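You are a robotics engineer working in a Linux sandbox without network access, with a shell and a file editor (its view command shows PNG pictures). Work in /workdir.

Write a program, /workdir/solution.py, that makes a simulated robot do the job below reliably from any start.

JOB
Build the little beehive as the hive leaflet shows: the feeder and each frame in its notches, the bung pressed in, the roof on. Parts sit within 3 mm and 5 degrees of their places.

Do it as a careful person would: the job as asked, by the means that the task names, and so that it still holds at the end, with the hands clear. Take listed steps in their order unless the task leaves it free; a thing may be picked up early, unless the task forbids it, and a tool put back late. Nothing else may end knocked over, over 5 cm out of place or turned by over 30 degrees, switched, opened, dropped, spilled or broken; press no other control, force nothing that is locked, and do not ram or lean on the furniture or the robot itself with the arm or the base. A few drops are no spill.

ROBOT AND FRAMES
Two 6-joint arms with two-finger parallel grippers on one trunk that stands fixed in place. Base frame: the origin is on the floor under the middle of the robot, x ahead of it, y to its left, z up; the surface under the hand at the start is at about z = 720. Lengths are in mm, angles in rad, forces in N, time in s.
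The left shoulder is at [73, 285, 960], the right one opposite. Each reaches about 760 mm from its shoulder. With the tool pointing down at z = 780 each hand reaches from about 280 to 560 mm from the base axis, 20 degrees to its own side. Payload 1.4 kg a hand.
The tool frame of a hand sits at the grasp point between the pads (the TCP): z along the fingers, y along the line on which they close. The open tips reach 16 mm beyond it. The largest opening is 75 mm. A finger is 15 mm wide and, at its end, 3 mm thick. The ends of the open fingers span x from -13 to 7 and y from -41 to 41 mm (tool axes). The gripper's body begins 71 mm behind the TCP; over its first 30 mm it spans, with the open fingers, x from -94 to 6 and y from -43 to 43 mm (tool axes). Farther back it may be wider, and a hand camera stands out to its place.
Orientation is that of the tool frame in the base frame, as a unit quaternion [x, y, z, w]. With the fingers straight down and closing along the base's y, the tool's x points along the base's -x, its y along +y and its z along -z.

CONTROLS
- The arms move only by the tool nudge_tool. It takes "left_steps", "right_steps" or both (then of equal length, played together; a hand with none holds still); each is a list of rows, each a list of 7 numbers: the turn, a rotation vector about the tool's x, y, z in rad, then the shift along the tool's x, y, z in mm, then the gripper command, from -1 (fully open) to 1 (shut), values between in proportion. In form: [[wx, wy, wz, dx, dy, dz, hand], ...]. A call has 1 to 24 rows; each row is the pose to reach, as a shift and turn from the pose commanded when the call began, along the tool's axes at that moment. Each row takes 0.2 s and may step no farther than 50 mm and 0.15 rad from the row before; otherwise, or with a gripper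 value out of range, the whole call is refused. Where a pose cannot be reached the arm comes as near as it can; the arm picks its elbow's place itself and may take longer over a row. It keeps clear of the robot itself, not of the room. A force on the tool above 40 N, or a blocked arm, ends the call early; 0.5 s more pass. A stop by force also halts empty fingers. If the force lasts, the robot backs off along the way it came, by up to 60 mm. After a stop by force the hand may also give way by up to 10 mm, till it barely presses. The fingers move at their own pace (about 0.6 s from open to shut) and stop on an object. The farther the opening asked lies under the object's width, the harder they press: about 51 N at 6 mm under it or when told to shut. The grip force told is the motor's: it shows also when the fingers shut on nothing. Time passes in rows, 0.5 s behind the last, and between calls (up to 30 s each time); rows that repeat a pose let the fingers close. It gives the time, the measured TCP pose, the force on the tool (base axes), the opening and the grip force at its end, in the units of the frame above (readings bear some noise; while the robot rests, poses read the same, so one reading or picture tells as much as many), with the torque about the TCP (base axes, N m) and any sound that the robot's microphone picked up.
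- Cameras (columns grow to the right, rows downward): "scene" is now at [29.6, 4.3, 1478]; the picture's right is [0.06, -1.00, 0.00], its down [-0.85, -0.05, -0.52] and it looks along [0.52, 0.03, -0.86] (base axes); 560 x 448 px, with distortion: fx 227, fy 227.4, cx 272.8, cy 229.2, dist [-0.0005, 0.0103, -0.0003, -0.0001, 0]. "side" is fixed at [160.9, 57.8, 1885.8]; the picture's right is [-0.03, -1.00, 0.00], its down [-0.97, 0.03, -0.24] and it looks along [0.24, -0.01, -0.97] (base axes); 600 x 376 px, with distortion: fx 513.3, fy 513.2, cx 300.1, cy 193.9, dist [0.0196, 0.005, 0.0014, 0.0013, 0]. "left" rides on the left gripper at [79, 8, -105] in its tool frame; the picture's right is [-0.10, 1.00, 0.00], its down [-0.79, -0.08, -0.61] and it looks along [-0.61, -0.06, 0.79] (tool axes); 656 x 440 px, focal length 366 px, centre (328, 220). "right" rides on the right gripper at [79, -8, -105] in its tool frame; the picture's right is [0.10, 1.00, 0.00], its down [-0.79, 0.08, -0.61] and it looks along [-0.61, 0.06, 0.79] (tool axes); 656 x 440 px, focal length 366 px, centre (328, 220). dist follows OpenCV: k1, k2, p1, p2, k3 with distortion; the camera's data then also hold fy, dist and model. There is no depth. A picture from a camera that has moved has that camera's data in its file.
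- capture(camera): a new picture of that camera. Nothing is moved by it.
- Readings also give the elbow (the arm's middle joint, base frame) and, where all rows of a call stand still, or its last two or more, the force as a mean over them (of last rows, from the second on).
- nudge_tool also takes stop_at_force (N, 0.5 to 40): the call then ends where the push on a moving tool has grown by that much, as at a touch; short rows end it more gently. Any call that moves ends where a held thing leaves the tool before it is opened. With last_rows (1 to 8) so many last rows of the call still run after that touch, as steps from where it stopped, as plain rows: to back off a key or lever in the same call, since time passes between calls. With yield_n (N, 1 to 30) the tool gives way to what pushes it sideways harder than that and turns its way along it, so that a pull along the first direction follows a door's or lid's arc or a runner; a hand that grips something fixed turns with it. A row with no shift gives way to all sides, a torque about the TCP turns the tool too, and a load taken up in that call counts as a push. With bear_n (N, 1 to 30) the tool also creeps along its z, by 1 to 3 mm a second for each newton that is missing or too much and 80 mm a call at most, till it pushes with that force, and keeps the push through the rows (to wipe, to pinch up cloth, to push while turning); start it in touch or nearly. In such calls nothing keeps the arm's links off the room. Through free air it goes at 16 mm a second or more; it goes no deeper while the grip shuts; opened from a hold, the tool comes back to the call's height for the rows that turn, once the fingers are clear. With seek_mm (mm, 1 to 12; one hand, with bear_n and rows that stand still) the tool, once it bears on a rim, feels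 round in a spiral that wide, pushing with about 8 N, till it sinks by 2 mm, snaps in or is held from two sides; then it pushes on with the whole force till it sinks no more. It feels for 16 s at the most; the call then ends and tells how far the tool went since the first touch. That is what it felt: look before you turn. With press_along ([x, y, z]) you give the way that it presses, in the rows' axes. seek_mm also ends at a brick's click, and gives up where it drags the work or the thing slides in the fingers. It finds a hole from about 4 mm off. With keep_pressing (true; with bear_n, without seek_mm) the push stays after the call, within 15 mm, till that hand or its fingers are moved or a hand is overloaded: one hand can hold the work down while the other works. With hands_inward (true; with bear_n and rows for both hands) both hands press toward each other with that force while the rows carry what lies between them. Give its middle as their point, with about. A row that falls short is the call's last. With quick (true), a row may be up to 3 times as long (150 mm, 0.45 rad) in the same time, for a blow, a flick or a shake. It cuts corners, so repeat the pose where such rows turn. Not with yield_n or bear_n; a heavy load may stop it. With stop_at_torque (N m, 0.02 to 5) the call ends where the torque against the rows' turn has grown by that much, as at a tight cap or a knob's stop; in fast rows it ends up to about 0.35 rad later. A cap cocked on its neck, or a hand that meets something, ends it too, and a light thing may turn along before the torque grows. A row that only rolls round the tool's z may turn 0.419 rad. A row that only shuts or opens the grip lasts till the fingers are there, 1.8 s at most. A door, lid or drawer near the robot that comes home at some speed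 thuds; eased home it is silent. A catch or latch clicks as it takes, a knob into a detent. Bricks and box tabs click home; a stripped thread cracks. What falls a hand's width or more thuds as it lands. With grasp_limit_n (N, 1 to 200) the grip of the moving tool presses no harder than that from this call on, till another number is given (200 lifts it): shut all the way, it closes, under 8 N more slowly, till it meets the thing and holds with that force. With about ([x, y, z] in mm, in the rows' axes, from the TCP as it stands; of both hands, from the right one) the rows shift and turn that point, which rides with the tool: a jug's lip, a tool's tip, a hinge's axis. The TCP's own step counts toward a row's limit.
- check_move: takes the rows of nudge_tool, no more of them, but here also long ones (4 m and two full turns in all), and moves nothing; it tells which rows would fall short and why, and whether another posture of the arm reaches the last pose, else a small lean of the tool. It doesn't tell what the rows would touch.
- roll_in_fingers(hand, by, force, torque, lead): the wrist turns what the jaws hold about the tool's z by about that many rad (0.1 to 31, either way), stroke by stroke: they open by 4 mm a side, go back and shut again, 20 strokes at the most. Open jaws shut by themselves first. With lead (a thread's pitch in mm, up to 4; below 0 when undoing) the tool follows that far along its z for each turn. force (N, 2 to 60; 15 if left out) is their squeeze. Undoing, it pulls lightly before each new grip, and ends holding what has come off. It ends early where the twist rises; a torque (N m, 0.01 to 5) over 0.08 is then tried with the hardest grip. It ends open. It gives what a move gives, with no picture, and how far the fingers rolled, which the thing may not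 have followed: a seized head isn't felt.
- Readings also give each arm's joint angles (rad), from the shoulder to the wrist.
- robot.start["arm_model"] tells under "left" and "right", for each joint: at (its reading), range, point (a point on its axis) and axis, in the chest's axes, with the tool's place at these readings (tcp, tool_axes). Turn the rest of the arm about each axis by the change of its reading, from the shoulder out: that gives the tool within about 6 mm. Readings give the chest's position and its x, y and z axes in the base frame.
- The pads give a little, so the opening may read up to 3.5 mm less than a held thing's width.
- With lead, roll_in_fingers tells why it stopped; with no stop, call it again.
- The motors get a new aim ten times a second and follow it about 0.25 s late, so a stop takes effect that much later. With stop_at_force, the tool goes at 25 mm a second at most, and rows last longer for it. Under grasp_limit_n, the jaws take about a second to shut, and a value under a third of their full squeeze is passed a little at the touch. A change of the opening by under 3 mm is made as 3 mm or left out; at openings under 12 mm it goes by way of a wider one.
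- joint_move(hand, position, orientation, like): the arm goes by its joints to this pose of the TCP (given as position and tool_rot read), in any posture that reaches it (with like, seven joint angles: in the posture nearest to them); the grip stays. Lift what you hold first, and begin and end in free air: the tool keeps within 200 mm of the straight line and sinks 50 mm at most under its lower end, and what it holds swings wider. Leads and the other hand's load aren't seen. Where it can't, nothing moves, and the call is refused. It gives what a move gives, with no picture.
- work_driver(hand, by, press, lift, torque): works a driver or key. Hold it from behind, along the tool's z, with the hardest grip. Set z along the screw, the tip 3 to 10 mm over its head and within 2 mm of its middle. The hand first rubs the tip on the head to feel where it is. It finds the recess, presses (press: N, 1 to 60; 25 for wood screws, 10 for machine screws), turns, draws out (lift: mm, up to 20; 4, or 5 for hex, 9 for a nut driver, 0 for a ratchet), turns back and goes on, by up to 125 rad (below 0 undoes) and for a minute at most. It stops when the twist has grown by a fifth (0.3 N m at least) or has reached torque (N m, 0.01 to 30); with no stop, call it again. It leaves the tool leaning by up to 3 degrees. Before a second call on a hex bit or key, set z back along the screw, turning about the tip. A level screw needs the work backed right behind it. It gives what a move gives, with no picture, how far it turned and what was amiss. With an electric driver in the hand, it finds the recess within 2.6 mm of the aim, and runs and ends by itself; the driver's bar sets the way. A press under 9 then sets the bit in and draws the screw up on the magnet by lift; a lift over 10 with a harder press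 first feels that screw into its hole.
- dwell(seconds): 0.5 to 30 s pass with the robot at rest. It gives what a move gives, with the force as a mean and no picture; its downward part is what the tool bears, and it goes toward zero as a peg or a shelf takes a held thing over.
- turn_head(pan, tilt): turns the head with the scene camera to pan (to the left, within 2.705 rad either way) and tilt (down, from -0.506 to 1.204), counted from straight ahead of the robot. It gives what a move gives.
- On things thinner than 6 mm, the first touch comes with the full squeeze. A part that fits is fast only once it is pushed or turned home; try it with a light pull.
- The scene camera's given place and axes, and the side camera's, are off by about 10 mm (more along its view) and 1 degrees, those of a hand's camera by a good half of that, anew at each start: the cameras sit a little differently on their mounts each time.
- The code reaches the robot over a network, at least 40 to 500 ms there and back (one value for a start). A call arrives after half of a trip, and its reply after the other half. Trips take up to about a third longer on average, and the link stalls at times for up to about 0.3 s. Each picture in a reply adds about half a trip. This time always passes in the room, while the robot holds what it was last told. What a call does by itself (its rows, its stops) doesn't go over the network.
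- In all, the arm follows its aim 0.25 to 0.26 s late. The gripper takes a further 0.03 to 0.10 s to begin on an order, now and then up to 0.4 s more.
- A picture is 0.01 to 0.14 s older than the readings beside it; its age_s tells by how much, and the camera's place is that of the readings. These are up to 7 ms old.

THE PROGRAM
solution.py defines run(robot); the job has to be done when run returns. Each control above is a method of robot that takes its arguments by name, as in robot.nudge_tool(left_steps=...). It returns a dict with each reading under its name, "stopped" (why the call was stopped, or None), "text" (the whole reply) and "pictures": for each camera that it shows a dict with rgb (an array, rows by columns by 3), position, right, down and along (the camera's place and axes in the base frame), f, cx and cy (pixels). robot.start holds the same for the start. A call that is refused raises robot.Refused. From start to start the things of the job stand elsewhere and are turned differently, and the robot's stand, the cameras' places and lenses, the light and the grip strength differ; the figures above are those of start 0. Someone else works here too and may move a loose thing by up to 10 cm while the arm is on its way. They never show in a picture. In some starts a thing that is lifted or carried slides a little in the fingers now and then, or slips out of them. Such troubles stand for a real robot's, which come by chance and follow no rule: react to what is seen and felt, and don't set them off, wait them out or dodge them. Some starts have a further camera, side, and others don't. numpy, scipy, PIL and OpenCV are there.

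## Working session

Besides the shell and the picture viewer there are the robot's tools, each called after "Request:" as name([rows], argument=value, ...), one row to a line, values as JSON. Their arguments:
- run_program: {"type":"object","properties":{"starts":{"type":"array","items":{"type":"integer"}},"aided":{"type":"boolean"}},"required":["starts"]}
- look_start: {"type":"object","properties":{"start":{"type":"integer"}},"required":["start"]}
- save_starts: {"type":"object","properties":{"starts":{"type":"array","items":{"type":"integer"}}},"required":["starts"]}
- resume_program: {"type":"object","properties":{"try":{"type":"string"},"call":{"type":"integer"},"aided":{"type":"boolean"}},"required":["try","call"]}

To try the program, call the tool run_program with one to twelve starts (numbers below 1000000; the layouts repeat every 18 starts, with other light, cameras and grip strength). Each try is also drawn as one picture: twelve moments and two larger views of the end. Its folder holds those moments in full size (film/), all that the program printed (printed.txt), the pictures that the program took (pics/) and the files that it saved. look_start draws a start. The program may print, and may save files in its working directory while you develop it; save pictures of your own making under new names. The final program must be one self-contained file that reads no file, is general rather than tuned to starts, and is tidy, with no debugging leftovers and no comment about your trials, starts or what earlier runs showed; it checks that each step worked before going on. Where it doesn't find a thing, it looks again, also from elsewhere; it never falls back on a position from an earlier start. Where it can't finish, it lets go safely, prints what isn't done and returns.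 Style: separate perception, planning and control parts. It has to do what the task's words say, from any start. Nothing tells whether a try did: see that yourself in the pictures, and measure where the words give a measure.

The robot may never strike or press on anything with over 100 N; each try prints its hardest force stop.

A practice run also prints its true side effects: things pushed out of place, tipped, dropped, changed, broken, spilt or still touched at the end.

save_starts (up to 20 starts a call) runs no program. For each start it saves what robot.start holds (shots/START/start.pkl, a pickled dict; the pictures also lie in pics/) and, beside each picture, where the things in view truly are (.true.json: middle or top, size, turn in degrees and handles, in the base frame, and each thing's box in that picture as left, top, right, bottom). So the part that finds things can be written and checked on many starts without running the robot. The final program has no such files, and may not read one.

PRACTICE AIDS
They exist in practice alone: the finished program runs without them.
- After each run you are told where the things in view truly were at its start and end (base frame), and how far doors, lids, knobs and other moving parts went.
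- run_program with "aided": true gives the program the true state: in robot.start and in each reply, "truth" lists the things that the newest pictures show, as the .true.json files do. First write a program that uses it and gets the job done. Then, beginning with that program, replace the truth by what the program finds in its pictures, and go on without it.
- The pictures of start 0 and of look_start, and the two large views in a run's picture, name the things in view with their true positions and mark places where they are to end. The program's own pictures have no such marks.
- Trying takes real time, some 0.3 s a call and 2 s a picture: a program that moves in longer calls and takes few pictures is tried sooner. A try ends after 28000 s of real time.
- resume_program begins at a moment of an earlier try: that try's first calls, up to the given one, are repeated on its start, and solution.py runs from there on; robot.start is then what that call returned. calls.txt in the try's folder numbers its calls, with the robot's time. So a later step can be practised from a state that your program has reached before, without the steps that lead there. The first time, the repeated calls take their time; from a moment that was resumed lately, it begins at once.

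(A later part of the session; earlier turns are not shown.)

```bash
cd /workdir; cat src/m_hands.py src/n_job.py; cat dev_rec.py dev_seed.py build.sh
```

```text
# ======================================================================================
# Control III: taking, passing on and fitting parts
# ======================================================================================

FINGERTIPS = np.array([(x, y, 15.0) for x in (-10, 5) for y in (-15, 15)])
BLOCKED = 4.5  # mm that a hand stays behind its goal when something is in its way
TOUCH = 0.15  # kg with which a part is held against its seat
PRESSES = (1.2, 2.0, 2.5, 3.0, 3.4, 3.7)  # kg with which a tight part is pressed home


class Handler:
    def __init__(self, world, arms, eyes, scout):
        self.world, self.arms, self.eyes, self.scout = world, arms, eyes, scout
        self.failed_grasps = collections.defaultdict(list)

    def go_to(self, hand, tool, opening=None):
        posture, margin = Space.now(self.world, hand).solve(tool)
        if margin < -0.05:
            raise Mishap(f"the {hand} arm cannot reach its goal")
        self.arms.go(hand, posture, opening)

    def tool_for(self, name, T):
        """The pose of the hand that brings its part to T."""
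        return T @ inverse(self.world.value[name])

    def back_off(self, hand):
        self.arms.line(hand, self.world.pose(hand) @ shift(z=-APPROACH))

    # ---- taking

    def confirm(self, hand, name):
        """Looks at a part once more before it is taken; tells if it still lies where it was believed to."""
        world, before = self.world, self.world.pose(name)
        picture = self.eyes.shoot(hand)
        self.eyes.see_landmark(hand, picture, [name])
        if world.holder[name] in SIDE:
            if not self.eyes.see_held(hand, picture, name):
                raise Mishap(f"the {name} is not seen in the other hand")
            return True
        world.doubt(name, doubt_about(part_of(name).body.middle, 1.5, 1.0))
        if not self.eyes.see(hand, picture, name, GOOD_FIT, [[(name, lying_doubt(part_of(name), before, 6, 5))]]):
            views, zone = [View(world, hand, picture)], around(middle_of(world, name), 130)
            sightings = search(views, name, lying_poses(world, name), *zone, [before])
            if not sightings or sightings[0].rating < 0.5 or offset_of(name, sightings[0].T, before) > 6:
                self.scout.lose(name)
                self.scout.believe(name, sightings)
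                self.scout.settle(name, hand, views, zone, sightings)
                return False
            self.eyes.see(hand, picture, name, 0.45)
        return offset_of(name, world.pose(name), before) < 12

    def take(self, hand, name, grasp):
        """Grips a part; tells if it did, or if the part was found elsewhere and a new plan is needed."""
        world, arms, giver = self.world, self.arms, self.world.holder[name]
        self.go_to(hand, world.pose(name) @ grasp.coming @ shift(z=-APPROACH), grasp.opening)
        if abs(world.width[hand] - grasp.opening) > 2.5:
            arms.fingers(hand, grasp.opening)
        if not self.confirm(hand, name):
            return False
        self.failed_grasps[name].append((hand, grasp))
        tool = world.pose(name) @ grasp.coming
        back = -tool[:3, 2]
        arms.line_up(hand, tool @ shift(z=-min(grasp.depth + 4, APPROACH - 6)), back, FINGERTIPS, 2.0)
        for left in np.arange(0, grasp.depth - 5, 16)[::-1]:
            arms.line(hand, tool @ shift(z=-left), step=7.0, touching=True)
            if arms.stray(hand, tool, back, FINGERTIPS)[1] > left + BLOCKED + 1:
                self.back_off(hand)
                raise Mishap(f"the {hand} fingers met something on their way to the {name}")
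        arms.line_up(hand, tool, back, FINGERTIPS, 2.0, tries=2)
        arms.fingers(hand, 0)
        if grasp.askew:
            world.put(name, world.pose(name) @ turn("z", grasp.askew), doubt_about(grasp.T, 6, 3))
        if not -4.5 < world.width[hand] - grasp.width < 3.5:
            arms.fingers(hand, grasp.opening)
            self.back_off(hand)
            world.doubt(name, doubt_about(grasp.T, 5, 5))
            raise Mishap(f"the {hand} fingers did not close on the {name} as they should")
        self.failed_grasps[name].pop()
        if giver in SIDE:
            arms.bear(giver, 0.0)
        else:
            self.scout.last_rest[name] = world.pose(name)
        world.hand_to(name, hand, doubt_about(grasp.T, (0.7, 4, 0.7), (4, 1.5, 4)))
        world.take_fact(hand, name, inverse(grasp.T), doubt_about(grasp.T, (20, 0.7, 20), (1, 20, 1)))
        if giver in SIDE:
            arms.bear(hand, part_of(name).mass)
            arms.fingers(giver, min(world.width[giver] + 20, OPEN_WIDTH))
            self.back_off(giver)
        return True

    def check_load(self, hand, base=None):
        """Feels and looks how the held part lies in the fingers now, and where its base is; tells which was seen."""
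        name = self.world.held(hand)
        if self.world.width[hand] < EMPTY:
            raise Mishap(f"the {name} has slipped out of the {hand} hand")
        picture = self.eyes.shoot(hand)
        return base and self.eyes.see_base(hand, picture, base), self.eyes.see_held(hand, picture, name)

    def lift(self, hand, rise):
        """Takes the held part's weight and moves it by `rise`, out from among the things round it."""
        mass = part_of(self.world.held(hand)).mass
        self.arms.line(hand, pose(rise) @ self.world.pose(hand), step=14.0, weight=mass)
        self.check_load(hand)

    # ---- letting go

    def release(self, hand, opening, holder, doubt):
        world = self.world
        self.arms.bear(hand, 0.0)
        world.hand_to(world.held(hand), holder, doubt)
        self.arms.fingers(hand, opening)
        world.strain(hand, False)
        self.back_off(hand)

    def set_down(self, hand, grasp, stop):
        """Puts the held part down on the way, to be taken anew."""
        name = self.world.held(hand)
        self.go_to(hand, self.tool_for(name, stop.clear))
        self.check_load(hand)
        self.arms.line(hand, self.tool_for(name, shift(z=8) @ stop.T))
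        self.arms.line(hand, self.tool_for(name, shift(z=-2) @ stop.T), step=5.0, touching=True)
        self.arms.bear(hand, -TOUCH)
        self.release(hand, grasp.opening, None, doubt_about(part_of(name).body.middle, 2, 2))

    # ---- fitting

    def post_watcher(self, hand, name, tools):
        """Sets the free hand's camera where it sees the held part and its seat together; tells if it could."""
        world, seat, watcher = self.world, SEATS[name], OTHER[hand]
        body, place = part_of(name).body, world.pose(seat.base) @ seat.place
        corners = itertools.product(*np.c_[body.low, body.high][:2], (seat.watched - 25, seat.watched + 40))
        postures = Space(world, hand, ()).solve(np.array(tools))[0]
        wish = Wish(apply(place, np.array(list(corners))), 150 + body.radius, (0.7, 0.5 * SIDE[hand], -0.6),
                    world.pile("floor") + [name], avoid=[body for q in postures for body in arm_bodies(world, hand, q)])
        try:
            self.scout.place_camera(watcher, wish)
        except Mishap:
            return False
        return True

    def look_at_seat(self, hand, watched):
        name = self.world.held(hand)
        base = SEATS[name].base
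        seen = [self.check_load(hand, base)]
        if watched:
            picture = self.eyes.shoot(OTHER[hand])
            seen.append((self.eyes.see_base(OTHER[hand], picture, base), self.eyes.see_held(OTHER[hand], picture, name)))
        base_seen, part_seen = zip(*seen)
        if False in base_seen and not any(base_seen):
            raise Astray(f"the {base} is not where it was")
        if False in part_seen and not any(part_seen):
            raise Adrift(f"the {name} is not seen in the {hand} hand")

    def feel_way_in(self, hand, tools, points):
        """Moves through tool poses that may bring a touch; tells if nothing blocked the way."""
        for tool in tools:
            self.arms.line(hand, tool, step=6.0, touching=True)
            if self.arms.stray(hand, tool, UP, points)[1] > BLOCKED + 2 * (tool is tools[-1]):
                return False
        return True

    def press_home(self, hand):
        """Presses the held part down ever harder; tells if it was heard to snap in."""
        for weight in PRESSES:
            if not self.arms.snapped and np.linalg.norm(self.arms.reply[f"{hand}_force"]) < 35:
                self.arms.bear(hand, -weight)
        self.arms.bear(hand, -TOUCH)
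        return self.arms.snapped

    def install(self, hand, grasp, stop):
        """Brings the held part into its place and lets it go there; tells if the other hand's camera watched."""
        world, arms, name = self.world, self.arms, self.world.held(hand)
        seat, part = SEATS[name], part_of(name)
        facing = inverse(world.pose(seat.base) @ seat.place) @ stop.T

        def tool(offset):
            return self.tool_for(name, world.pose(seat.base) @ seat.place @ offset @ facing)

        def corners():
            return apply(world.value[name], part.body.corners)

        def sits(across, height):
            self.look_at_seat(hand, watched)
            return np.all(np.less(misfit(world, name), (across, height)))

        self.go_to(hand, tool(seat.hover))
        watched = self.post_watcher(hand, name, [tool(pose()), tool(pose()) @ shift(z=-APPROACH - 15), tool(seat.hover)])
        self.look_at_seat(hand, watched)
        arms.line_up(hand, tool(seat.hover), UP, corners(), 3.5)
        arms.snapped = False
        for _ in range(8):
            world.strain(hand, False)
            arms.line(hand, tool(seat.entry), step=14.0, weight=part.mass)
            self.look_at_seat(hand, watched)
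            arms.line_up(hand, tool(seat.entry), UP, corners(), seat.play)
            if not self.feel_way_in(hand, [tool(step) for step in seat.steps], corners()):
                continue
            arms.bear(hand, -TOUCH)
            world.strain(hand, True)
            if sits(2.5, seat.tight + 2) and self.press_home(hand) if seat.tight else sits(2.0, 2 + part.body.radius / 50):
                self.release(hand, grasp.opening, seat.base, doubt_about(part.body.middle, 1.2, 1.0))
                return watched
        world.strain(hand, False)
        arms.line(hand, tool(seat.entry), step=14.0, weight=part.mass)
        arms.line(hand, tool(seat.hover))
        raise Mishap(f"the {name} did not go into its place")
# ======================================================================================
# The job
# ======================================================================================

MOST_MISHAPS, MOST_STEPS = 6, 24
SEATED = 2.6  # mm within which a part counts as in its place


class Builder:
    def __init__(self, robot):
        self.world = World()
        self.arms, self.eyes = Arms(robot, self.world), Eyes(robot, self.world)
        self.scout = Scout(self.world, self.arms, self.eyes)
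        self.handler = Handler(self.world, self.arms, self.eyes, self.scout)

    def advance(self, name):
        """Plans the part's way from where it is now, and does the next thing on it; tells if that was the last."""
        world, handler = self.world, self.handler
        if name not in world.holder:
            self.scout.find(name)
            if max(misfit(world, name)) < 2 * SEATED and not SEATS[name].tight:
                world.hand_to(name, SEATS[name].base, spread(1, 0.5))
                return self.inspect(name, HOMES.get(name, "right"))
        legs = plan_legs(world, name, handler.failed_grasps[name])
        if legs is None:
            if world.holder[name] in SIDE:
                raise Adrift(f"the {name} cannot be brought to its place as it is held")
            self.scout.lose(name)
            raise Mishap(f"the {name} is out of reach")
        hand, grasp, start, end = legs[0]
        tools = np.array([start.T, end.T, end.clear]) @ grasp.T
        self.arms.make_way(OTHER[hand], Space(world, hand, ()).solve(np.vstack([tools, tools @ shift(z=-APPROACH)]))[0])
        if world.holder[name] != hand:
            if handler.take(hand, name, grasp):
                handler.lift(hand, start.clear[:3, 3] - start.T[:3, 3])
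        elif len(legs) == 1:
            return self.inspect(name, hand, handler.install(hand, grasp, end))
        elif end.in_air:
            handler.go_to(hand, end.T @ grasp.T)
            handler.check_load(hand)
            if handler.take(legs[1].hand, name, legs[1].grasp):
                handler.check_load(legs[1].hand)
        else:
            handler.set_down(hand, grasp, end)
        return False

    def inspect(self, name, hand, watched=False):
        """Tells if a part is seen to sit in its place; in doubt, it is looked at from further places."""
        world = self.world

        def look(hand):
            picture = self.eyes.shoot(hand)
            self.eyes.see_base(hand, picture, SEATS[name].base)
            return self.eyes.see(hand, picture, name, doubts=[[(name, doubt_about(part_of(name).body.middle, 4, 4))]])

        seen = [look(hand), watched and look(OTHER[hand])]
        for lean in (0.5, -0.5):
            if not any(seen) or max(misfit(world, name)) > SEATED - 0.5:
                direction = (1, lean, -0.6 if name in ("box", "slide", "crown", "roof") else -2)
                self.scout.place_camera(hand, Wish.of(world, name, 170 + part_of(name).body.radius, direction))
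                seen.append(look(hand))
        if not any(seen):
            self.scout.lose(name, fallen=True)
            raise Mishap(f"the {name} is not seen in its place")
        return max(misfit(world, name)) < SEATED

    def put_away(self, hand):
        """Lays the held part down gently."""
        leg = plan_put_away(self.world, self.world.held(hand))
        if leg is None:
            raise Mishap(f"there is no room to lay the {self.world.held(hand)} down")
        self.arms.park(OTHER[hand])
        self.handler.set_down(hand, leg.grasp, leg.end)

    def recover(self, mishap):
        """Brings the beliefs in line with what went wrong, and the arms into free air."""
        world = self.world
        for hand in SIDE:
            world.strain(hand, False)
            if world.held(hand):
                self.arms.fingers(hand, 0)
                if world.width[hand] < EMPTY:
                    self.scout.lose(world.held(hand), fallen=True)
                    world.bear(hand, 0.0)
        free, busy = sorted(SIDE, key=lambda hand: bool(world.held(hand)))
        self.arms.park(free)
        if isinstance(mishap, Astray) or not world.held(busy):
            self.arms.park(busy)
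        if isinstance(mishap, Astray):
            self.scout.find_hive(free)
        elif isinstance(mishap, Adrift) and world.held(busy):
            name = world.held(busy)
            self.put_away(busy)
            self.scout.lose(name)

    def keep_at(self, step):
        """Repeats a step till it tells that it is done, and recovers from its mishaps; tells if it got done."""
        mishaps, pending = 0, None
        for _ in range(MOST_STEPS):
            try:
                if pending:
                    self.recover(pending)
                pending = None
                if step():
                    return True
            except Mishap as mishap:
                print(f"Trouble: {mishap}.")
                mishaps, pending = mishaps + 1, mishap
                if mishaps == MOST_MISHAPS:
                    break
        return False

    def fit(self, name):
        if not self.keep_at(lambda: self.advance(name)):
            return False
        base = SEATS[name].base
        return base != "crown" or max(misfit(self.world, base)) < SEATED or self.fit(base)

    def build(self):
        """Goes through the leaflet; gives the parts that were not fitted."""
        left = list(SEATS)
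        if self.keep_at(self.scout.survey):
            while left and self.fit(left[0]):
                left.pop(0)
        return left

    def withdraw(self):
        """Lays down whatever is still held, and takes the hands clear."""
        for hand in SIDE:
            if self.world.held(hand):
                self.put_away(hand)
        for hand in SIDE:
            self.arms.park(hand)
        return True


def run(robot):
    builder = Builder(robot)
    left = builder.build()
    if not builder.keep_at(builder.withdraw):
        print("The hands could not be taken clear.")
    print("Not fitted: " + ", ".join(left) + "." if left else "The hive is built.")
# ---- development only: records every picture with the belief before it, and logs the steps
import pickle, time as _time, resource, traceback
_LOG=open('log.txt','w'); _TR=open('trace.txt','w'); _N=[0]; _T0=_time.time(); _R=[None]; _CALLS=[]
np.set_printoptions(precision=1,suppress=True,linewidth=200)
DEG=np.array([1,1,1,57.3,57.3,57.3])
_print=print
def log(*a): _print(*a,file=_LOG,flush=True)
def print(*a): log('PRINT',*a); _print(*a)
class _Rec:
    def __init__(s,r): s.r=r; s.start=r.start; s.calls=0; s.t=0; s.Refused=r.Refused; _R[0]=s; s.cmd={h:pose(r.start[h+'_position'],Rotation.from_quat(r.start[h+'_tool_rot']).as_matrix()) for h in SIDE}
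    def capture(s,**k):
        s.calls+=1; s.last=s.r.capture(**k); return s.last
    def __getattr__(s,n):
        def f(**k):
            s.calls+=1; r=getattr(s.r,n)(**k); s.t=r.get('t',s.t)
            extra=[l for l in r['text'].split('\n') if not l.startswith(('t:','left','right','chest','head')) and l.strip()]
            extra=[l[:130] for l in extra if not l.startswith('stopped')]
            if r.get('stopped') or extra: log('  NOTE',s.calls,(r['stopped'] or '')[:130],extra,r['left_force'],r['right_force'])
            for h in SIDE:
                if h+'_steps' in k:
                    M=pose(r[h+'_position'],Rotation.from_quat(r[h+'_tool_rot']).as_matrix()); v=k[h+'_steps'][-1]
                    s.cmd[h]=s.cmd[h]@from_twist(np.r_[v[3:6],v[:3]]) if not r.get('stopped') else M
                    C=s.cmd[h]; w=s.world; _CALLS.append((s.calls,h,C,M,w.held(h),w.load[h],np.array(r[h+'_force']),np.array(r[h+'_wrist_torque'])))
                    _print(s.calls,h[0],len(k[h+'_steps']),'t%.1f'%s.t,M[:3,3],'lead',C[:3,3]-M[:3,3],np.degrees(Rotation.from_matrix(C[:3,:3]@M[:3,:3].T).as_rotvec()),'F',np.array(r[h+'_force']),'w',r[h+'_width'],r[h+'_grasp_force'],'STOP'*bool(r.get('stopped')),file=_TR,flush=True)
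            return r
        return f
def _wrap(c,n,post):
    f=getattr(c,n)
    def g(self,*a,**k):
        r=f(self,*a,**k); post(self,r,*a,**k); return r
    setattr(c,n,g)
def _shot(self,p,hand):
    _N[0]+=1; r=self.robot.last; d=dict(r['pictures'][hand]); d['rgb']=cv2.imencode('.png',d['rgb'])[1]
    pickle.dump(dict(hand=hand,world=self.world.__dict__,data=d,truth=r.get('truth')),open('s%03d.pkl'%_N[0],'wb'))
    log('shot',_N[0],hand,'call',self.robot.calls,'t %.0f real %.0f cpu %.0f mem %d'%(self.robot.t,_time.time()-_T0,_time.process_time(),resource.getrusage(0).ru_maxrss/1000))
_wrap(Eyes,'shoot',_shot)
_wrap(Builder,'__init__',lambda s,r,robot: setattr(robot,'world',s.world))
_fit=fit_body; _M=[]
def fit_body(p,b,T,*a,**k): m=_fit(p,b,T,*a,**k); _M.append((m,T)); del _M[:-4]; return m
_see=Eyes.see
def _see2(s,h,p,n,*a,**k):
    _M.clear(); r=_see(s,h,p,n,*a,**k); m,T=max(_M,key=lambda x:x[0].score-.04*(x is not _M[0]))
    log('   see',n,r,'/'.join('%.2f'%x[0].score for x in _M),'n%d'%m.count,to_twist(inverse(T)@m.T)*DEG); return r
Eyes.see=_see2
_wrap(Eyes,'spot',lambda s,r,h,p,n,*a: log('   spot',n,r))
_search=search
def search(views,n,*a,**k):
    R=_search(views,n,*a,**k); log('  search',n,*['%.2f:%.0f(%d,%d,%d|%d/%d)'%(x.rating,x.weight,*apply(x.T,part_of(n).body.middle),yaw_of(x.T),tilt_of(x.T)) for x in R[:1]+[x for x in R if x.differs(R[0])][:2]]); return R
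_pl=plan_legs
def plan_legs(w,n,*a,**k):
    L=_pl(w,n,*a,**k); log('PLAN',n,L and ['%s%s w%d t%d a%d @%s'%(l.hand[0],'~'*l.end.in_air,l.grasp.width,tilt_of(l.end.T@l.grasp.T@DOWN),l.grasp.askew,(l.grasp.T@shift(z=8))[:3,3].round()) for l in L]); return L
_wrap(Arms,'fingers',lambda s,r,h,w,**k: log('  fingers',h,'%.0f'%w,s.world.width[h],s.reply[h+'_grasp_force'],s.reply[h+'_force']))
_wrap(Arms,'line_up',lambda s,r,h,T,b,P,*a,**k: log('  line_up',np.array(s.stray(h,T,b,P)),'call',s.robot.calls))
_wrap(Arms,'go',lambda s,r,h,q,*a: log('  go',h,s.world.pose(h)[:3,3],'call',s.robot.calls))
_wrap(Arms,'bear',lambda s,r,h,kg: log('  bear',kg,s.world.pose(h)[:3,3],s.reply[h+'_force'],'call',s.robot.calls))
_wrap(Handler,'feel_way_in',lambda s,r,h,T,P: log('  feel',r,np.array(s.arms.stray(h,T[-1],UP,P)),s.arms.reply[h+'_force'],'call',s.arms.robot.calls))
_mis=misfit
def misfit(w,n):
    r=_mis(w,n); T,C=w.relative(SEATS[n].base,n); log('  misfit',n,np.array(r),'sd',np.sqrt(np.diag(C))*DEG,T[:3,3]); return r
_run=run
def run(robot):
    try: _run(_Rec(robot))
    except Exception: log(traceback.format_exc()); _print('CRASH')
    pickle.dump(_CALLS,open('calls.pkl','wb'))
# ---- development only (aided runs): seeds the parts from the truth, and fits only some of them
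_TRUE=pickle.load(open('/workdir/v/truth18.pkl','rb')); _CFG={}; exec(open('/workdir/v/config.py').read(),_CFG)
def _layout(start):
    T={t['name']:np.array(t['middle'] if 'middle' in t else t['centre'],float) for t in start['truth']}
    key={'hive box':'box','hive roof':'roof','crown board':'crown','syrup feeder':'feeder','cork bung':'bung'}
    return int(np.argmin([sum(np.linalg.norm(T[k]-apply(P[n],PARTS[n].body.middle)) for k,n in key.items() if k in T) for P in _TRUE]))
_survey=Scout.survey; _TODO=[]; _bfit=Builder.fit
Builder.fit=lambda s,n: n not in _TODO or _bfit(s,n)
def _seeded(s):
    i=_layout(_R[0].start); P=_TRUE[i]; w=s.world; todo=_CFG['TODO'].get(i); log('LAYOUT',i,todo)
    _TODO[:]=todo or list(SEATS)
    if i in _CFG['SURVEY']: return _survey(s)
    for h in SIDE: s.arms.park(h)
    w.put('floor',P['floor'],spread((3,3,.3),(.1,.1,1)))
    for n in ('rack','box','roof','crown','feeder','slide','bung'): w.put(n,P[n],doubt_about(PARTS[n].body.middle,3,1 if n=='rack' else 2.5))
    for n,y in zip(FRAMES,NOTCHES): w.put(n,shift(0,y,RACK_LEDGE),spread((1.5,.7,.3),.7),on='rack',holder='rack')
    w.surveyed=True
    s.anchor('right'); s.view_of('right',Wish(apply(P['rack'],PARTS['stock'].body.corners),370,(.6,0,-.8))); s.arms.park('right')
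    s.anchor('left'); s.view_of('left',Wish(apply(P['box'],PARTS['box'].body.corners),350,(.6,0,-.8))); return True
Scout.survey=_seeded
#!/bin/bash
# build.sh [dev files...] : solution.py from src/ plus development tails
cd /workdir; { first=1; for f in src/*.py "$@"; do [ $first = 1 ] || printf '\n\n'; first=0; cat $f; done; } > solution.py; python -m py_compile solution.py && wc -l solution.py
```

```bash
cd /workdir/runs/024_start29; ls | head -5; awk '/PLAN bung/{f=1} f' log.txt | cut -c1-200 | head -75
```

```text
calls.pkl
calls.txt
film
film.png
log.txt
PLAN bung ['r w31 t20 a0 @[ 0.  0. 20.]']
  go right [ 348.3 -521.1  798.4] call 409
shot 139 right call 410 t 662 real 3306 cpu 166 mem 604
   see rack True 0.78 n154 [-0.  -2.  -1.  -0.2  0.  -0. ]
   see bung True 0.80 n101 [-3.4 -1.8  0.8 -0.3  2.4  0.2]
  line_up [1.7 0.3] call 412
  line_up [ 1.1 -1.6] call 413
  fingers right 0 30.0 57.7 [0.8, -0.3, -0.2]
shot 140 right call 416 t 669 real 3334 cpu 167 mem 604
   see bung True 0.76/0.77/0.78 n92 [ 0.1  0.1  1.8  0.6  0.  -0. ]
PLAN bung ['r w31 t20 a0 @[-0. -0. 16.]']
  go right [ 468.5 -127.8  914.5] call 418
  go left [396.5 -76.4 908.8] call 420
shot 141 right call 421 t 683 real 3405 cpu 169 mem 604
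   see crown True 0.70/0.71 n375 [-2.1  1.5 -0.3  0.1  0.3  0.4]
   see bung True 0.82 n90 [-0.2 -1.2 -1.   0.4 -0.1 -0. ]
shot 142 left call 422 t 683 real 3412 cpu 170 mem 604
   see crown True 0.62/0.65 n333 [ 0.3 -1.9  0.9  0.1  0.1 -0.3]
   see bung True 0.66/0.71/0.71/0.71 n52 [ 1.6  3.   0.2  1.8 -1.4  0. ]
  line_up [3.2 0.1] call 422
shot 143 right call 424 t 686 real 3425 cpu 170 mem 604
   see crown True 0.67/0.68 n407 [ 0.1  0.2  0.2  0.   0.1 -0.2]
   see bung True 0.75/0.75/0.73 n90 [ 0.3  0.4 -0.   0.5 -0.4 -0. ]
shot 144 left call 425 t 686 real 3432 cpu 171 mem 604
   see crown True 0.60/0.64 n287 [ 0.8 -0.6  0.   0.   0.1 -0. ]
   see bung True 0.70/0.59/0.70/0.73 n31 [ 0.5  1.9  1.2  0.7 -0.3 -0. ]
  line_up [0.9 1.5] call 427
  feel True [1.9 0.3] [-1.2, -0.5, 0.6] call 428
  bear -0.15 [ 469.1 -125.6  881.7] [-2.6, 0.3, 0.4] call 429
shot 145 right call 430 t 692 real 3467 cpu 172 mem 604
   see crown True 0.69/0.69 n404 [ 0.6  0.8  0.1  0.1 -0.1  0. ]
   see bung True 0.82 n61 [-0.5 -0.7 -0.7 -0.4  0.1 -0. ]
shot 146 left call 431 t 692 real 3478 cpu 173 mem 604
   see crown True 0.61/0.64 n261 [ 0.3  0.5  0.1 -0.   0.1  0.1]
   see bung None 0.92 n11 [ 0.   0.5  1.1  0.2 -0.   0. ]
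  misfit bung [1.3 1.6] sd [0.6 1.4 1.1 1.5 0.6 1.1] [  1.4 -81.6   2.4]
  bear -1.2 [ 468.4 -126.4  881.9] [0.0, 0.9, 11.4] call 432
  NOTE 433 stopped in row 3 (right hand): the force on the tool passed its limit at 40 N (the readings are from after the stop); the commande ['stops so far: 1, the hardest at 40 N'] [-0.2, -0.7, 0.3]
PRINT Trouble: the right arm was stopped in row 3 (right hand): the force on the tool passed its limit at 40 N (the readings are from after the stop); the commanded pose is now the measured one.
  NOTE 434  ['stops so far: 1, the hardest at 40 N'] [0.5, -0.8, 0.0] [0.2, 0.4, 0.4]
  fingers right 0 30.0 57.5 [0.2, 0.4, 0.4]
  NOTE 435  ['stops so far: 1, the hardest at 40 N'] [1.9, -0.6, 2.9] [0.3, 0.4, 0.0]
  NOTE 436  ['stops so far: 1, the hardest at 40 N'] [1.0, -0.2, 1.7] [-0.1, 0.4, 0.4]
  go left [ 191.6  504.2 1232.6] call 436
PLAN bung ['r w31 t22 a0 @[-0. -1. 17.]']
  NOTE 437  ['stops so far: 1, the hardest at 40 N'] [0.1, 1.1, 0.6] [-5.7, -0.7, -1.4]
  go right [ 463.9 -128.5  909.8] call 437
  NOTE 438  ['stops so far: 1, the hardest at 40 N'] [-0.1, 0.7, 2.8] [0.3, 0.5, -0.3]
  NOTE 439  ['stops so far: 1, the hardest at 40 N'] [0.7, 1.3, 1.5] [0.7, 0.2, -1.0]
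  go left [396.2 -75.2 910.4] call 439
shot 147 right call 440 t 715 real 3646 cpu 175 mem 604
   see crown True 0.71/0.67 n399 [ 2.3  0.7  4.2  0.3 -0.6  0.2]
   see bung True 0.73/0.73/0.71 n89 [-0.2 -1.6 -0.7 -0.7  0.2 -0.3]
shot 148 left call 441 t 715 real 3654 cpu 176 mem 604
   see crown True 0.63/0.66 n310 [ 0.4 -1.1  0.7 -0.1  0.1 -0.1]
   see bung True 0.59/0.56/0.60/0.61 n38 [ 0.3  1.2  0.1  1.  -0.3 -0. ]
  NOTE 442  ['stops so far: 1, the hardest at 40 N'] [1.1, -0.8, 0.5] [-7.2, -1.9, -2.3]
  line_up [1.6 2.1] call 442
  NOTE 443  ['stops so far: 1, the hardest at 40 N'] [0.1, -0.1, 0.2] [0.4, 0.8, 0.5]
shot 149 right call 444 t 720 real 3674 cpu 177 mem 604
   see crown True 0.71/0.72 n219 [ 0.6 -0.8 -0.   0.  -0.1 -0. ]
   see bung True 0.77/0.77/0.78 n90 [-0.4 -1.3 -0.2 -1.   0.5 -0.1]
shot 150 left call 445 t 720 real 3682 cpu 177 mem 604
   see crown True 0.62/0.65 n332 [-0.1  0.1 -0.   0.   0.1 -0. ]
   see bung True 0.58/0.72/0.74/0.70 n42 [-0.9  2.7  1.9  1.1  1.6 -0. ]
  NOTE 446  ['stops so far: 1, the hardest at 40 N'] [-0.1, 1.3, -0.3] [2.1, 1.0, 0.3]
  NOTE 447  ['stops so far: 1, the hardest at 40 N'] [0.0, -0.8, 1.5] [0.9, 0.7, 0.2]
  line_up [0.6 0. ] call 447
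  NOTE 448  ['stops so far: 1, the hardest at 40 N'] [0.0, -0.1, 0.5] [1.5, 0.1, 3.6]
  feel True [0.9 3.1] [1.5, 0.1, 3.6] call 448
  NOTE 449  ['stops so far: 1, the hardest at 40 N'] [0.0, -0.4, 0.6] [4.2, 1.4, 3.7]
  bear -0.15 [ 466.2 -128.   885.6] [4.2, 1.4, 3.7] call 449
shot 151 right call 450 t 727 real 3721 cpu 178 mem 604
   see crown True 0.67/0.67 n409 [-0.3  1.9 -0.7  0.3  0.   0.4]
   see bung True 0.79 n70 [-0.1  0.3 -0.7  1.1 -0.2  0.2]
```

```bash
cd /workdir/runs/024_start18; awk '/PLAN bung/{f=1} f' log.txt | cut -c1-200 | head -60
```

```text
PLAN bung ['r w31 t35 a0 @[ 0.  0. 20.]']
  go right [ 301.3 -395.9  791.1] call 388
shot 124 right call 389 t 677 real 3045 cpu 139 mem 501
   see rack True 0.64/0.68 n293 [-0.5 -1.5 -0.1  0.3  0.1  0.1]
   see bung True 0.74/0.74 n118 [ 2.1 -0.5 -1.2 -0.6 -0.1 -0.1]
  line_up [ 1.7 -0.5] call 391
  line_up [1.8 0.1] call 392
  fingers right 0 30.2 51.0 [1.0, 0.9, -0.3]
shot 125 right call 395 t 685 real 3072 cpu 140 mem 501
   see bung True 0.78/0.77/0.79 n97 [ 1.6 -1.   0.6  0.5 -0.3 -0.1]
PLAN bung ['r w31 t35 a0 @[-1.  1. 19.]']
  go right [513.7 -23.3 918.8] call 398
  go left [432.4  14.4 916.8] call 399
shot 126 right call 400 t 698 real 3128 cpu 142 mem 501
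   see crown True 0.71/0.71 n299 [-1.   1.2  0.6  0.2  0.2  0.1]
   see bung True 0.77/0.77/0.77 n95 [ 0.6 -0.4 -0.2 -0.3 -0.4 -0.1]
shot 127 left call 401 t 698 real 3136 cpu 143 mem 501
   see crown True 0.70/0.71 n220 [ 0.2 -0.9  0.8 -0.3 -0.2 -0.2]
   see bung True 0.49/0.76/0.78/0.77 n28 [-5.8  0.8  1.   0.5  1.1 -0.2]
  line_up [ 1.5 -0.8] call 402
shot 128 right call 404 t 703 real 3152 cpu 143 mem 501
   see crown True 0.76/0.77 n320 [ 0.7 -0.6 -0.  -0.   0.1 -0.2]
   see bung True 0.75/0.75/0.71 n90 [ 1.6 -1.2 -0.7  0.  -0.4  0. ]
shot 129 left call 405 t 703 real 3160 cpu 144 mem 501
   see crown True 0.71/0.71 n177 [-0.2  0.1  0.  -0.1 -0.1 -0.1]
   see bung True 0.69/0.70/0.70/0.65 n22 [-1.2  1.1 -0.1  0.3  0.4 -0.1]
  line_up [0.9 1.8] call 405
  feel True [ 0.7 -0.1] [3.8, 1.5, 1.8] call 406
  bear -0.15 [516.  -18.8 882.6] [3.1, 1.7, 3.6] call 407
shot 130 right call 408 t 708 real 3184 cpu 145 mem 501
   see crown True 0.76/0.76 n306 [ 0.5  0.5  0.7  0.1  0.  -0.1]
   see bung True 0.92 n49 [ 0.4 -0.6  0.1 -0.3 -0.2 -0.1]
shot 131 left call 409 t 708 real 3194 cpu 146 mem 501
   see crown True 0.70/0.71 n142 [ 0.2  1.3 -0.1 -0.1 -0.   0.1]
   see bung None 0.83 n12 [-0.6  0.5  0.5  0.4  0.5 -0. ]
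  misfit bung [0.1 1.1] sd [1.2 1.1 1.1 1.1 1.1 1.4] [  0.1 -82.    1.9]
  bear -1.2 [515.9 -18.4 882.5] [2.8, 1.3, 13.3] call 410
  bear -2.0 [513.9 -17.5 882.4] [-0.7, 0.3, 20.9] call 411
  bear -2.5 [511.9 -17.5 880.9] [-0.2, 0.5, 25.7] call 412
  NOTE 413 stopped in row 3 (right hand): the arm was blocked; the commanded pose is now the measured one ['heard: snap', 'stops so far: 1'] [0.3, 1.0, -0.3] [0.7, -0.4, 0.9]
PRINT Trouble: the right arm was stopped in row 3 (right hand): the arm was blocked; the commanded pose is now the measured one.
  NOTE 414  ['stops so far: 1'] [-0.1, 0.5, -0.7] [0.0, 0.5, 2.1]
  fingers right 0 30.2 50.9 [0.0, 0.5, 2.1]
  NOTE 415  ['stops so far: 1'] [3.3, -3.4, -1.0] [0.4, -0.8, 3.0]
  NOTE 416  ['stops so far: 1'] [3.3, -1.0, 0.5] [-0.7, -0.3, 2.2]
  go left [ 194.5  509.9 1234.9] call 416
PLAN bung ['r w31 t34 a0 @[ 0. -0. 18.]']
  NOTE 417  ['stops so far: 1'] [0.3, -0.2, 0.2] [-3.1, -2.4, -2.0]
PRINT Trouble: the right arm fell short on its route.
  NOTE 418  ['stops so far: 1'] [1.8, -0.2, 0.3] [1.9, 0.6, -0.5]
  fingers right 0 30.0 51.2 [1.9, 0.6, -0.5]
PLAN bung ['r w31 t34 a0 @[ 0. -0. 18.]']
  NOTE 419  ['stops so far: 1'] [0.5, 1.3, 0.5] [-6.1, -2.7, -2.7]
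PRINT Trouble: the right arm fell short on its route.
  NOTE 420  ['stops so far: 1'] [0.7, 0.1, 0.4] [-1.4, -1.9, -1.5]
  fingers right 0 30.0 50.9 [-1.4, -1.9, -1.5]
PLAN bung ['r w31 t34 a0 @[ 0. -0. 18.]']
  NOTE 421  ['stops so far: 1'] [2.0, 0.0, -0.6] [-1.1, 0.2, -2.5]
PRINT Trouble: the right arm fell short on its route.
  NOTE 422  ['stops so far: 1'] [0.8, 0.5, -0.6] [1.6, 0.9, -0.7]
```

```bash
cd /workdir/runs/; for s in 18 29 20 21 23 34; do echo == $s; awk '/PLAN bung/{f=1} f' 024_start$s/log.txt | grep -E "bear|NOTE.*(stopped|heard)|PRINT|misfit|feel" | cut -c1-190 | head -14; done; grep -E "^(40[5-9]|41[0-9]) " 024_start18/trace.txt;  grep -E "^(42[6-9]|43[0-9]) " 024_start29/trace.txt; cat 024_start18/printed.txt | head -20
```

```text
== 18
  feel True [ 0.7 -0.1] [3.8, 1.5, 1.8] call 406
  bear -0.15 [516.  -18.8 882.6] [3.1, 1.7, 3.6] call 407
  misfit bung [0.1 1.1] sd [1.2 1.1 1.1 1.1 1.1 1.4] [  0.1 -82.    1.9]
  bear -1.2 [515.9 -18.4 882.5] [2.8, 1.3, 13.3] call 410
  bear -2.0 [513.9 -17.5 882.4] [-0.7, 0.3, 20.9] call 411
  bear -2.5 [511.9 -17.5 880.9] [-0.2, 0.5, 25.7] call 412
  NOTE 413 stopped in row 3 (right hand): the arm was blocked; the commanded pose is now the measured one ['heard: snap', 'stops so far: 1'] [0.3, 1.0, -0.3] [0.7, -0.4, 0.9]
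PRINT Trouble: the right arm was stopped in row 3 (right hand): the arm was blocked; the commanded pose is now the measured one.
PRINT Trouble: the right arm fell short on its route.
PRINT Trouble: the right arm fell short on its route.
PRINT Trouble: the right arm fell short on its route.
PRINT Trouble: the right arm fell short on its route.
PRINT Trouble: the right arm fell short on its route.
PRINT Trouble: the right arm fell short on its route.
== 29
  feel True [1.9 0.3] [-1.2, -0.5, 0.6] call 428
  bear -0.15 [ 469.1 -125.6  881.7] [-2.6, 0.3, 0.4] call 429
  misfit bung [1.3 1.6] sd [0.6 1.4 1.1 1.5 0.6 1.1] [  1.4 -81.6   2.4]
  bear -1.2 [ 468.4 -126.4  881.9] [0.0, 0.9, 11.4] call 432
  NOTE 433 stopped in row 3 (right hand): the force on the tool passed its limit at 40 N (the readings are from after the stop); the commande ['stops so far: 1, the hardest at 40 N'] [-0.2, 
PRINT Trouble: the right arm was stopped in row 3 (right hand): the force on the tool passed its limit at 40 N (the readings are from after the stop); the commanded pose is now the measured 
  feel True [0.9 3.1] [1.5, 0.1, 3.6] call 448
  bear -0.15 [ 466.2 -128.   885.6] [4.2, 1.4, 3.7] call 449
  misfit bung [2.2 5.2] sd [0.7 1.4 1.2 1.5 0.6 1.2] [ -1.3 -84.1   5.9]
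  bear -1.2 [ 464.7 -130.4  884.9] [-0.7, -0.2, 11.1] call 452
  bear -2.0 [ 463.5 -129.9  883. ] [-1.5, -0.9, 17.9] call 453
  bear -2.5 [ 464.5 -130.6  879.6] [-2.2, 0.0, 23.0] call 454
  bear -3.0 [ 461.8 -131.7  873.8] [0.3, -0.6, 26.6] call 455
  bear -3.4 [ 461.2 -131.8  873.3] [-1.5, -0.5, 31.0] call 456
== 20
  feel True [0.3 1.2] [-0.4, 0.0, 0.2] call 801
  bear -0.15 [589.1 -22.5 881.7] [-9.4, 3.7, -2.1] call 802
  misfit bung [1.4 0.5] sd [1.3 2.  1.1 1.1 1.1 1.1] [  0.2 -80.7   1.4]
  NOTE 805 stopped in row 9 (left hand): the arm was blocked; the commanded pose is now the measured one ['stops so far: 1'] [-0.7, 0.1, -0.8] [0.2, -0.2, 0.3]
PRINT Trouble: the left arm was stopped in row 9 (left hand): the arm was blocked; the commanded pose is now the measured one.
  feel True [2.1 1.6] [-1.1, -0.3, 0.4] call 821
  bear -0.15 [586.1 -16.7 878.3] [-4.5, 1.2, 0.1] call 822
  misfit bung [1.9 1.2] sd [1.4 1.5 1.1 1.1 1.1 1.3] [  0.1 -80.    2. ]
  bear -1.2 [586.2 -17.3 880.3] [-6.6, 3.1, 10.9] call 825
  NOTE 826 stopped in row 7 (left hand): the arm was blocked; the commanded pose is now the measured one ['stops so far: 2'] [-1.1, 0.5, -0.2] [0.1, 0.1, 0.4]
PRINT Trouble: the left arm was stopped in row 7 (left hand): the arm was blocked; the commanded pose is now the measured one.
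  feel True [2.1 2.2] [0.4, -0.1, 0.9] call 841
  bear -0.15 [584.6 -20.  884.4] [2.1, 0.1, 1.4] call 842
  misfit bung [5.6 5.8] sd [1.7 1.6 1.1 1.1 1.1 1.4] [  3.9 -86.5   6.2]
== 21
  feel True [2.  1.3] [0.3, -0.3, 1.2] call 379
  bear -0.15 [412.6 -30.9 885.4] [-3.3, -2.1, 0.3] call 380
  misfit bung [0.6 0.5] sd [0.5 1.5 1.1 1.6 0.4 1.1] [  0.4 -81.7   1.4]
  bear -1.2 [413.  -31.4 884.8] [-2.8, -1.7, 10.9] call 383
  bear -2.0 [412.4 -32.6 884.6] [-1.3, -0.9, 19.6] call 384
  bear -2.5 [409.9 -32.4 882.8] [1.2, -0.2, 23.2] call 385
  NOTE 386  ['heard: snap'] [0.9, -0.8, 1.0] [-2.0, -2.2, 25.3]
  bear -3.0 [410.2 -34.1 877.8] [-2.0, -2.2, 25.3] call 386
  bear -0.15 [415.2 -32.4 884. ] [3.1, 3.0, 3.2] call 387
  bear 0.0 [415.7 -32.7 884.4] [2.2, 2.1, -1.0] call 388
  misfit bung [ 0.8 -0.4] sd [0.3 0.3 0.2 0.3 0.3 1.3] [  0.7 -81.9   0.5]
  misfit bung [ 0.8 -0.4] sd [0.3 0.3 0.2 0.3 0.3 1.3] [  0.7 -81.9   0.5]
  misfit bung [ 0.8 -0.4] sd [0.3 0.3 0.2 0.3 0.3 1.3] [  0.7 -81.9   0.5]
  misfit crown [1.2 0.9] sd [0.5 0.5 0.3 0.1 0.1 0.2] [  0.   -1.2 105.5]
== 23
  feel True [1.6 1.7] [-0.2, 0.1, 0.8] call 396
  bear -0.15 [510.3 -87.  882.4] [1.5, 0.6, 1.6] call 397
  misfit bung [0.5 2.3] sd [0.4 0.5 0.4 0.8 0.7 1.3] [ -0.2 -82.9   2.7]
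  bear -1.2 [510.3 -86.3 882. ] [1.7, 0.8, 11.8] call 400
  bear -2.0 [509.5 -86.1 882.1] [-0.4, -1.1, 19.7] call 401
  NOTE 402  ['heard: snap'] [-1.8, 0.8, -0.1] [-2.4, -1.2, 22.3]
  bear -2.5 [507.6 -84.8 880.2] [-2.4, -1.2, 22.3] call 402
  bear -0.15 [509.6 -86.8 881.2] [8.2, 0.8, 2.0] call 403
  bear 0.0 [510.5 -89.  881.5] [5.8, 2.0, -0.2] call 404
  misfit bung [ 0.4 -0.4] sd [0.3 0.3 0.2 0.4 0.3 1.5] [  0.3 -81.8   0.5]
  misfit bung [ 0.4 -0.4] sd [0.3 0.3 0.2 0.4 0.3 1.5] [  0.3 -81.8   0.5]
  misfit bung [ 0.4 -0.4] sd [0.3 0.3 0.2 0.4 0.3 1.5] [  0.3 -81.8   0.5]
  misfit crown [1.7 0.4] sd [0.6 0.5 0.2 0.1 0.1 0.2] [ -0.2   1.7 104.8]
  feel False [2.3 9.7] [-1.8, 0.3, -1.3] call 434
== 34
  feel True [1.5 2.1] [4.9, 2.4, 1.3] call 374
  bear -0.15 [473.2 -32.6 884.4] [3.6, 1.3, 2.0] call 375
  misfit bung [0.5 0.9] sd [1.6 0.6 1.1 0.6 1.5 1.1] [  0.2 -81.6   1.8]
  bear -1.2 [473.  -31.5 884.8] [-0.6, 0.3, 12.5] call 378
  bear -2.0 [471.5 -31.2 884.8] [-0.4, 0.5, 20.4] call 379
  bear -2.5 [469.6 -31.4 881.7] [-1.9, -0.7, 24.4] call 380
  NOTE 381  ['heard: snap'] [-0.4, 1.3, -0.1] [-0.2, -0.5, 28.9]
  bear -3.0 [468.3 -30.9 879.2] [-0.2, -0.5, 28.9] call 381
  bear -0.15 [471.7 -30.1 883. ] [-2.7, -1.1, 0.3] call 382
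  bear 0.0 [471.7 -30.4 882.8] [-1.1, -0.7, -3.4] call 383
  misfit bung [ 3.5 -0.6] sd [1.2 1.8 0.4 0.5 0.5 4. ] [  3.2 -83.5   0.3]
  misfit bung [ 0.7 -0.1] sd [0.3 0.3 0.2 0.4 0.4 1.9] [  0.8 -81.8   0.7]
  misfit bung [ 0.7 -0.1] sd [0.3 0.3 0.2 0.4 0.4 1.9] [  0.8 -81.8   0.7]
  misfit crown [1.  1.6] sd [0.7 0.6 0.4 0.1 0.1 0.2] [  0.9  -0.6 105.8]
406 r 2 t706.6 [519.6 -35.  877.4] lead [ 0.8  0.7 -1. ] [-0.1  0.1 -0.2] F [3.8 1.5 1.8] w 30.2 51.2 
407 r 1 t707.7 [519.3 -34.7 876.9] lead [-2.1 -3.  -8.5] [-1.   1.2 -0.2] F [3.1 1.7 3.6] w 30.2 51.4 
410 r 6 t711.9 [519.3 -36.3 874.8] lead [-30.4 -23.9 -57.3] [-7.2  8.8 -0.8] F [ 2.8  1.3 13.3] w 30.2 51.0 
411 r 4 t713.5 [517.3 -36.7 872.8] lead [-51.3 -40.5 -86.5] [-11.9  14.1  -0.8] F [-0.7  0.3 20.9] w 30.2 51.4 
412 r 3 t715.0 [515.3 -37.5 870.3] lead [ -65.2  -50.  -100.9] [-14.5  17.3  -0.7] F [-0.2  0.5 25.7] w 30.2 51.3 
413 r 3 t716.6 [520.4 -32.2 875.5] lead [0. 0. 0.] [0. 0. 0.] F [ 0.7 -0.4  0.9] w 30.2 51.1 STOP
414 r 3 t718.0 [520.4 -32.3 875.4] lead [0.  0.1 0.1] [-0.1  0.1  0. ] F [0.  0.5 2.1] w 30.2 50.9 
415 l 1 t719.3 [399.4  -4.  945.8] lead [-2.9  1.  -1.7] [ 0.4 -0.2  0.4] F [ 3.3 -3.4 -1. ] w 75.0 0.0 
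416 l 21 t724.4 [ 206.5  510.3 1252.4] lead [-6.8 -3.2  0.9] [ 0.3 -0.4  0.5] F [ 3.3 -1.   0.5] w 75.0 0.1 
417 r 3 t726.1 [496.2 -45.  883.5] lead [ 3.1  2.8 15.3] [ 1.3 -1.7 -0.4] F [-3.1 -2.4 -2. ] w 30.2 50.5 
418 r 3 t727.6 [496.3 -45.4 883.3] lead [ 3.   3.2 15.5] [ 1.5 -1.7 -0.4] F [ 1.9  0.6 -0.5] w 30.0 51.2 
419 r 1 t728.9 [497.3 -48.5 893.2] lead [ 7.6  7.9 14.6] [ 2.7 -2.7 -0.1] F [-6.1 -2.7 -2.7] w 30.0 51.0 
426 r 1 t689.4 [ 465.3 -133.8  885. ] lead [1.6 2.  4.6] [ 0.5 -0.5  0.3] F [-0.7 -0.9 -0.9] w 30.0 57.9 
427 r 1 t690.2 [ 466.9 -133.   889. ] lead [-0.4  2.1  0.8] [ 0.1 -0.1  0.3] F [6.2 2.4 1.3] w 30.0 57.7 
428 r 3 t691.6 [ 467.2 -131.7  878.2] lead [-1.3  0.3 -2. ] [-0.1  0.5  0. ] F [-1.2 -0.5  0.6] w 30.0 57.6 
429 r 1 t692.5 [ 467.4 -132.   878. ] lead [-3.4 -0.3 -4.6] [-0.4  1.   0.1] F [-2.6  0.3  0.4] w 30.5 59.1 
432 r 5 t696.1 [ 466.6 -133.1  876.1] lead [-28.7 -13.8 -38.3] [-3.8  7.9 -0. ] F [ 0.   0.9 11.4] w 30.5 58.0 
433 r 3 t697.6 [ 469.1 -132.8  878.6] lead [0. 0. 0.] [0. 0. 0.] F [5.9 1.6 1.5] w 30.5 59.1 STOP
434 r 3 t699.0 [ 468.5 -132.1  878.2] lead [ 0.6 -0.7  0.4] [ 0.1  0.1 -0.1] F [0.2 0.4 0.4] w 30.0 57.5 
435 l 24 t704.8 [ 211.7  511.5 1243.3] lead [-3.2 -3.4 -0.3] [ 0.2 -0.6  0.1] F [ 1.9 -0.6  2.9] w 74.9 0.1 
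436 l 1 t705.7 [ 206.4  510.  1245.3] lead [-2.8 -3.2 -1.2] [-0.1 -0.1  0.1] F [ 1.  -0.2  1.7] w 74.9 0.0 
437 r 2 t707.3 [ 461.9 -136.1  902.9] lead [4.3 0.4 9.6] [ 1.  -1.5 -0. ] F [-5.7 -0.7 -1.4] w 30.0 57.6 
438 l 24 t714.1 [392.3 -83.8 924.2] lead [-2.5 -0.5 -1.2] [ 0.7 -0.4 -0. ] F [-0.1  0.7  2.8] w 74.9 0.0 
439 l 1 t715.0 [386.  -87.2 921.8] lead [-1.8 -1.3 -1.4] [ 0.4 -0.4 -0.1] F [0.7 1.3 1.5] w 74.9 0.0 
Trouble: the right arm was stopped in row 1 (right hand): the held thing left the tool; the commanded pose is now the measured one.
Trouble: the right arm was stopped in row 3 (right hand): the arm was blocked; the commanded pose is now the measured one.
Trouble: the right arm fell short on its route.
Trouble: the right arm fell short on its route.
Trouble: the right arm fell short on its route.
Trouble: the right arm fell short on its route.
Trouble: the right arm fell short on its route.
Trouble: the right arm fell short on its route.
Trouble: the right arm fell short on its route.
Trouble: the right arm was stopped in row 3 (right hand): the arm was blocked (hand on something outside); the commanded pose is now the measured one.
Trouble: the right arm fell short on its route.
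Trouble: the right arm fell short on its route.
Trouble: the right arm fell short on its route.
The hands could not be taken clear.
Not fitted: bung, roof.
```

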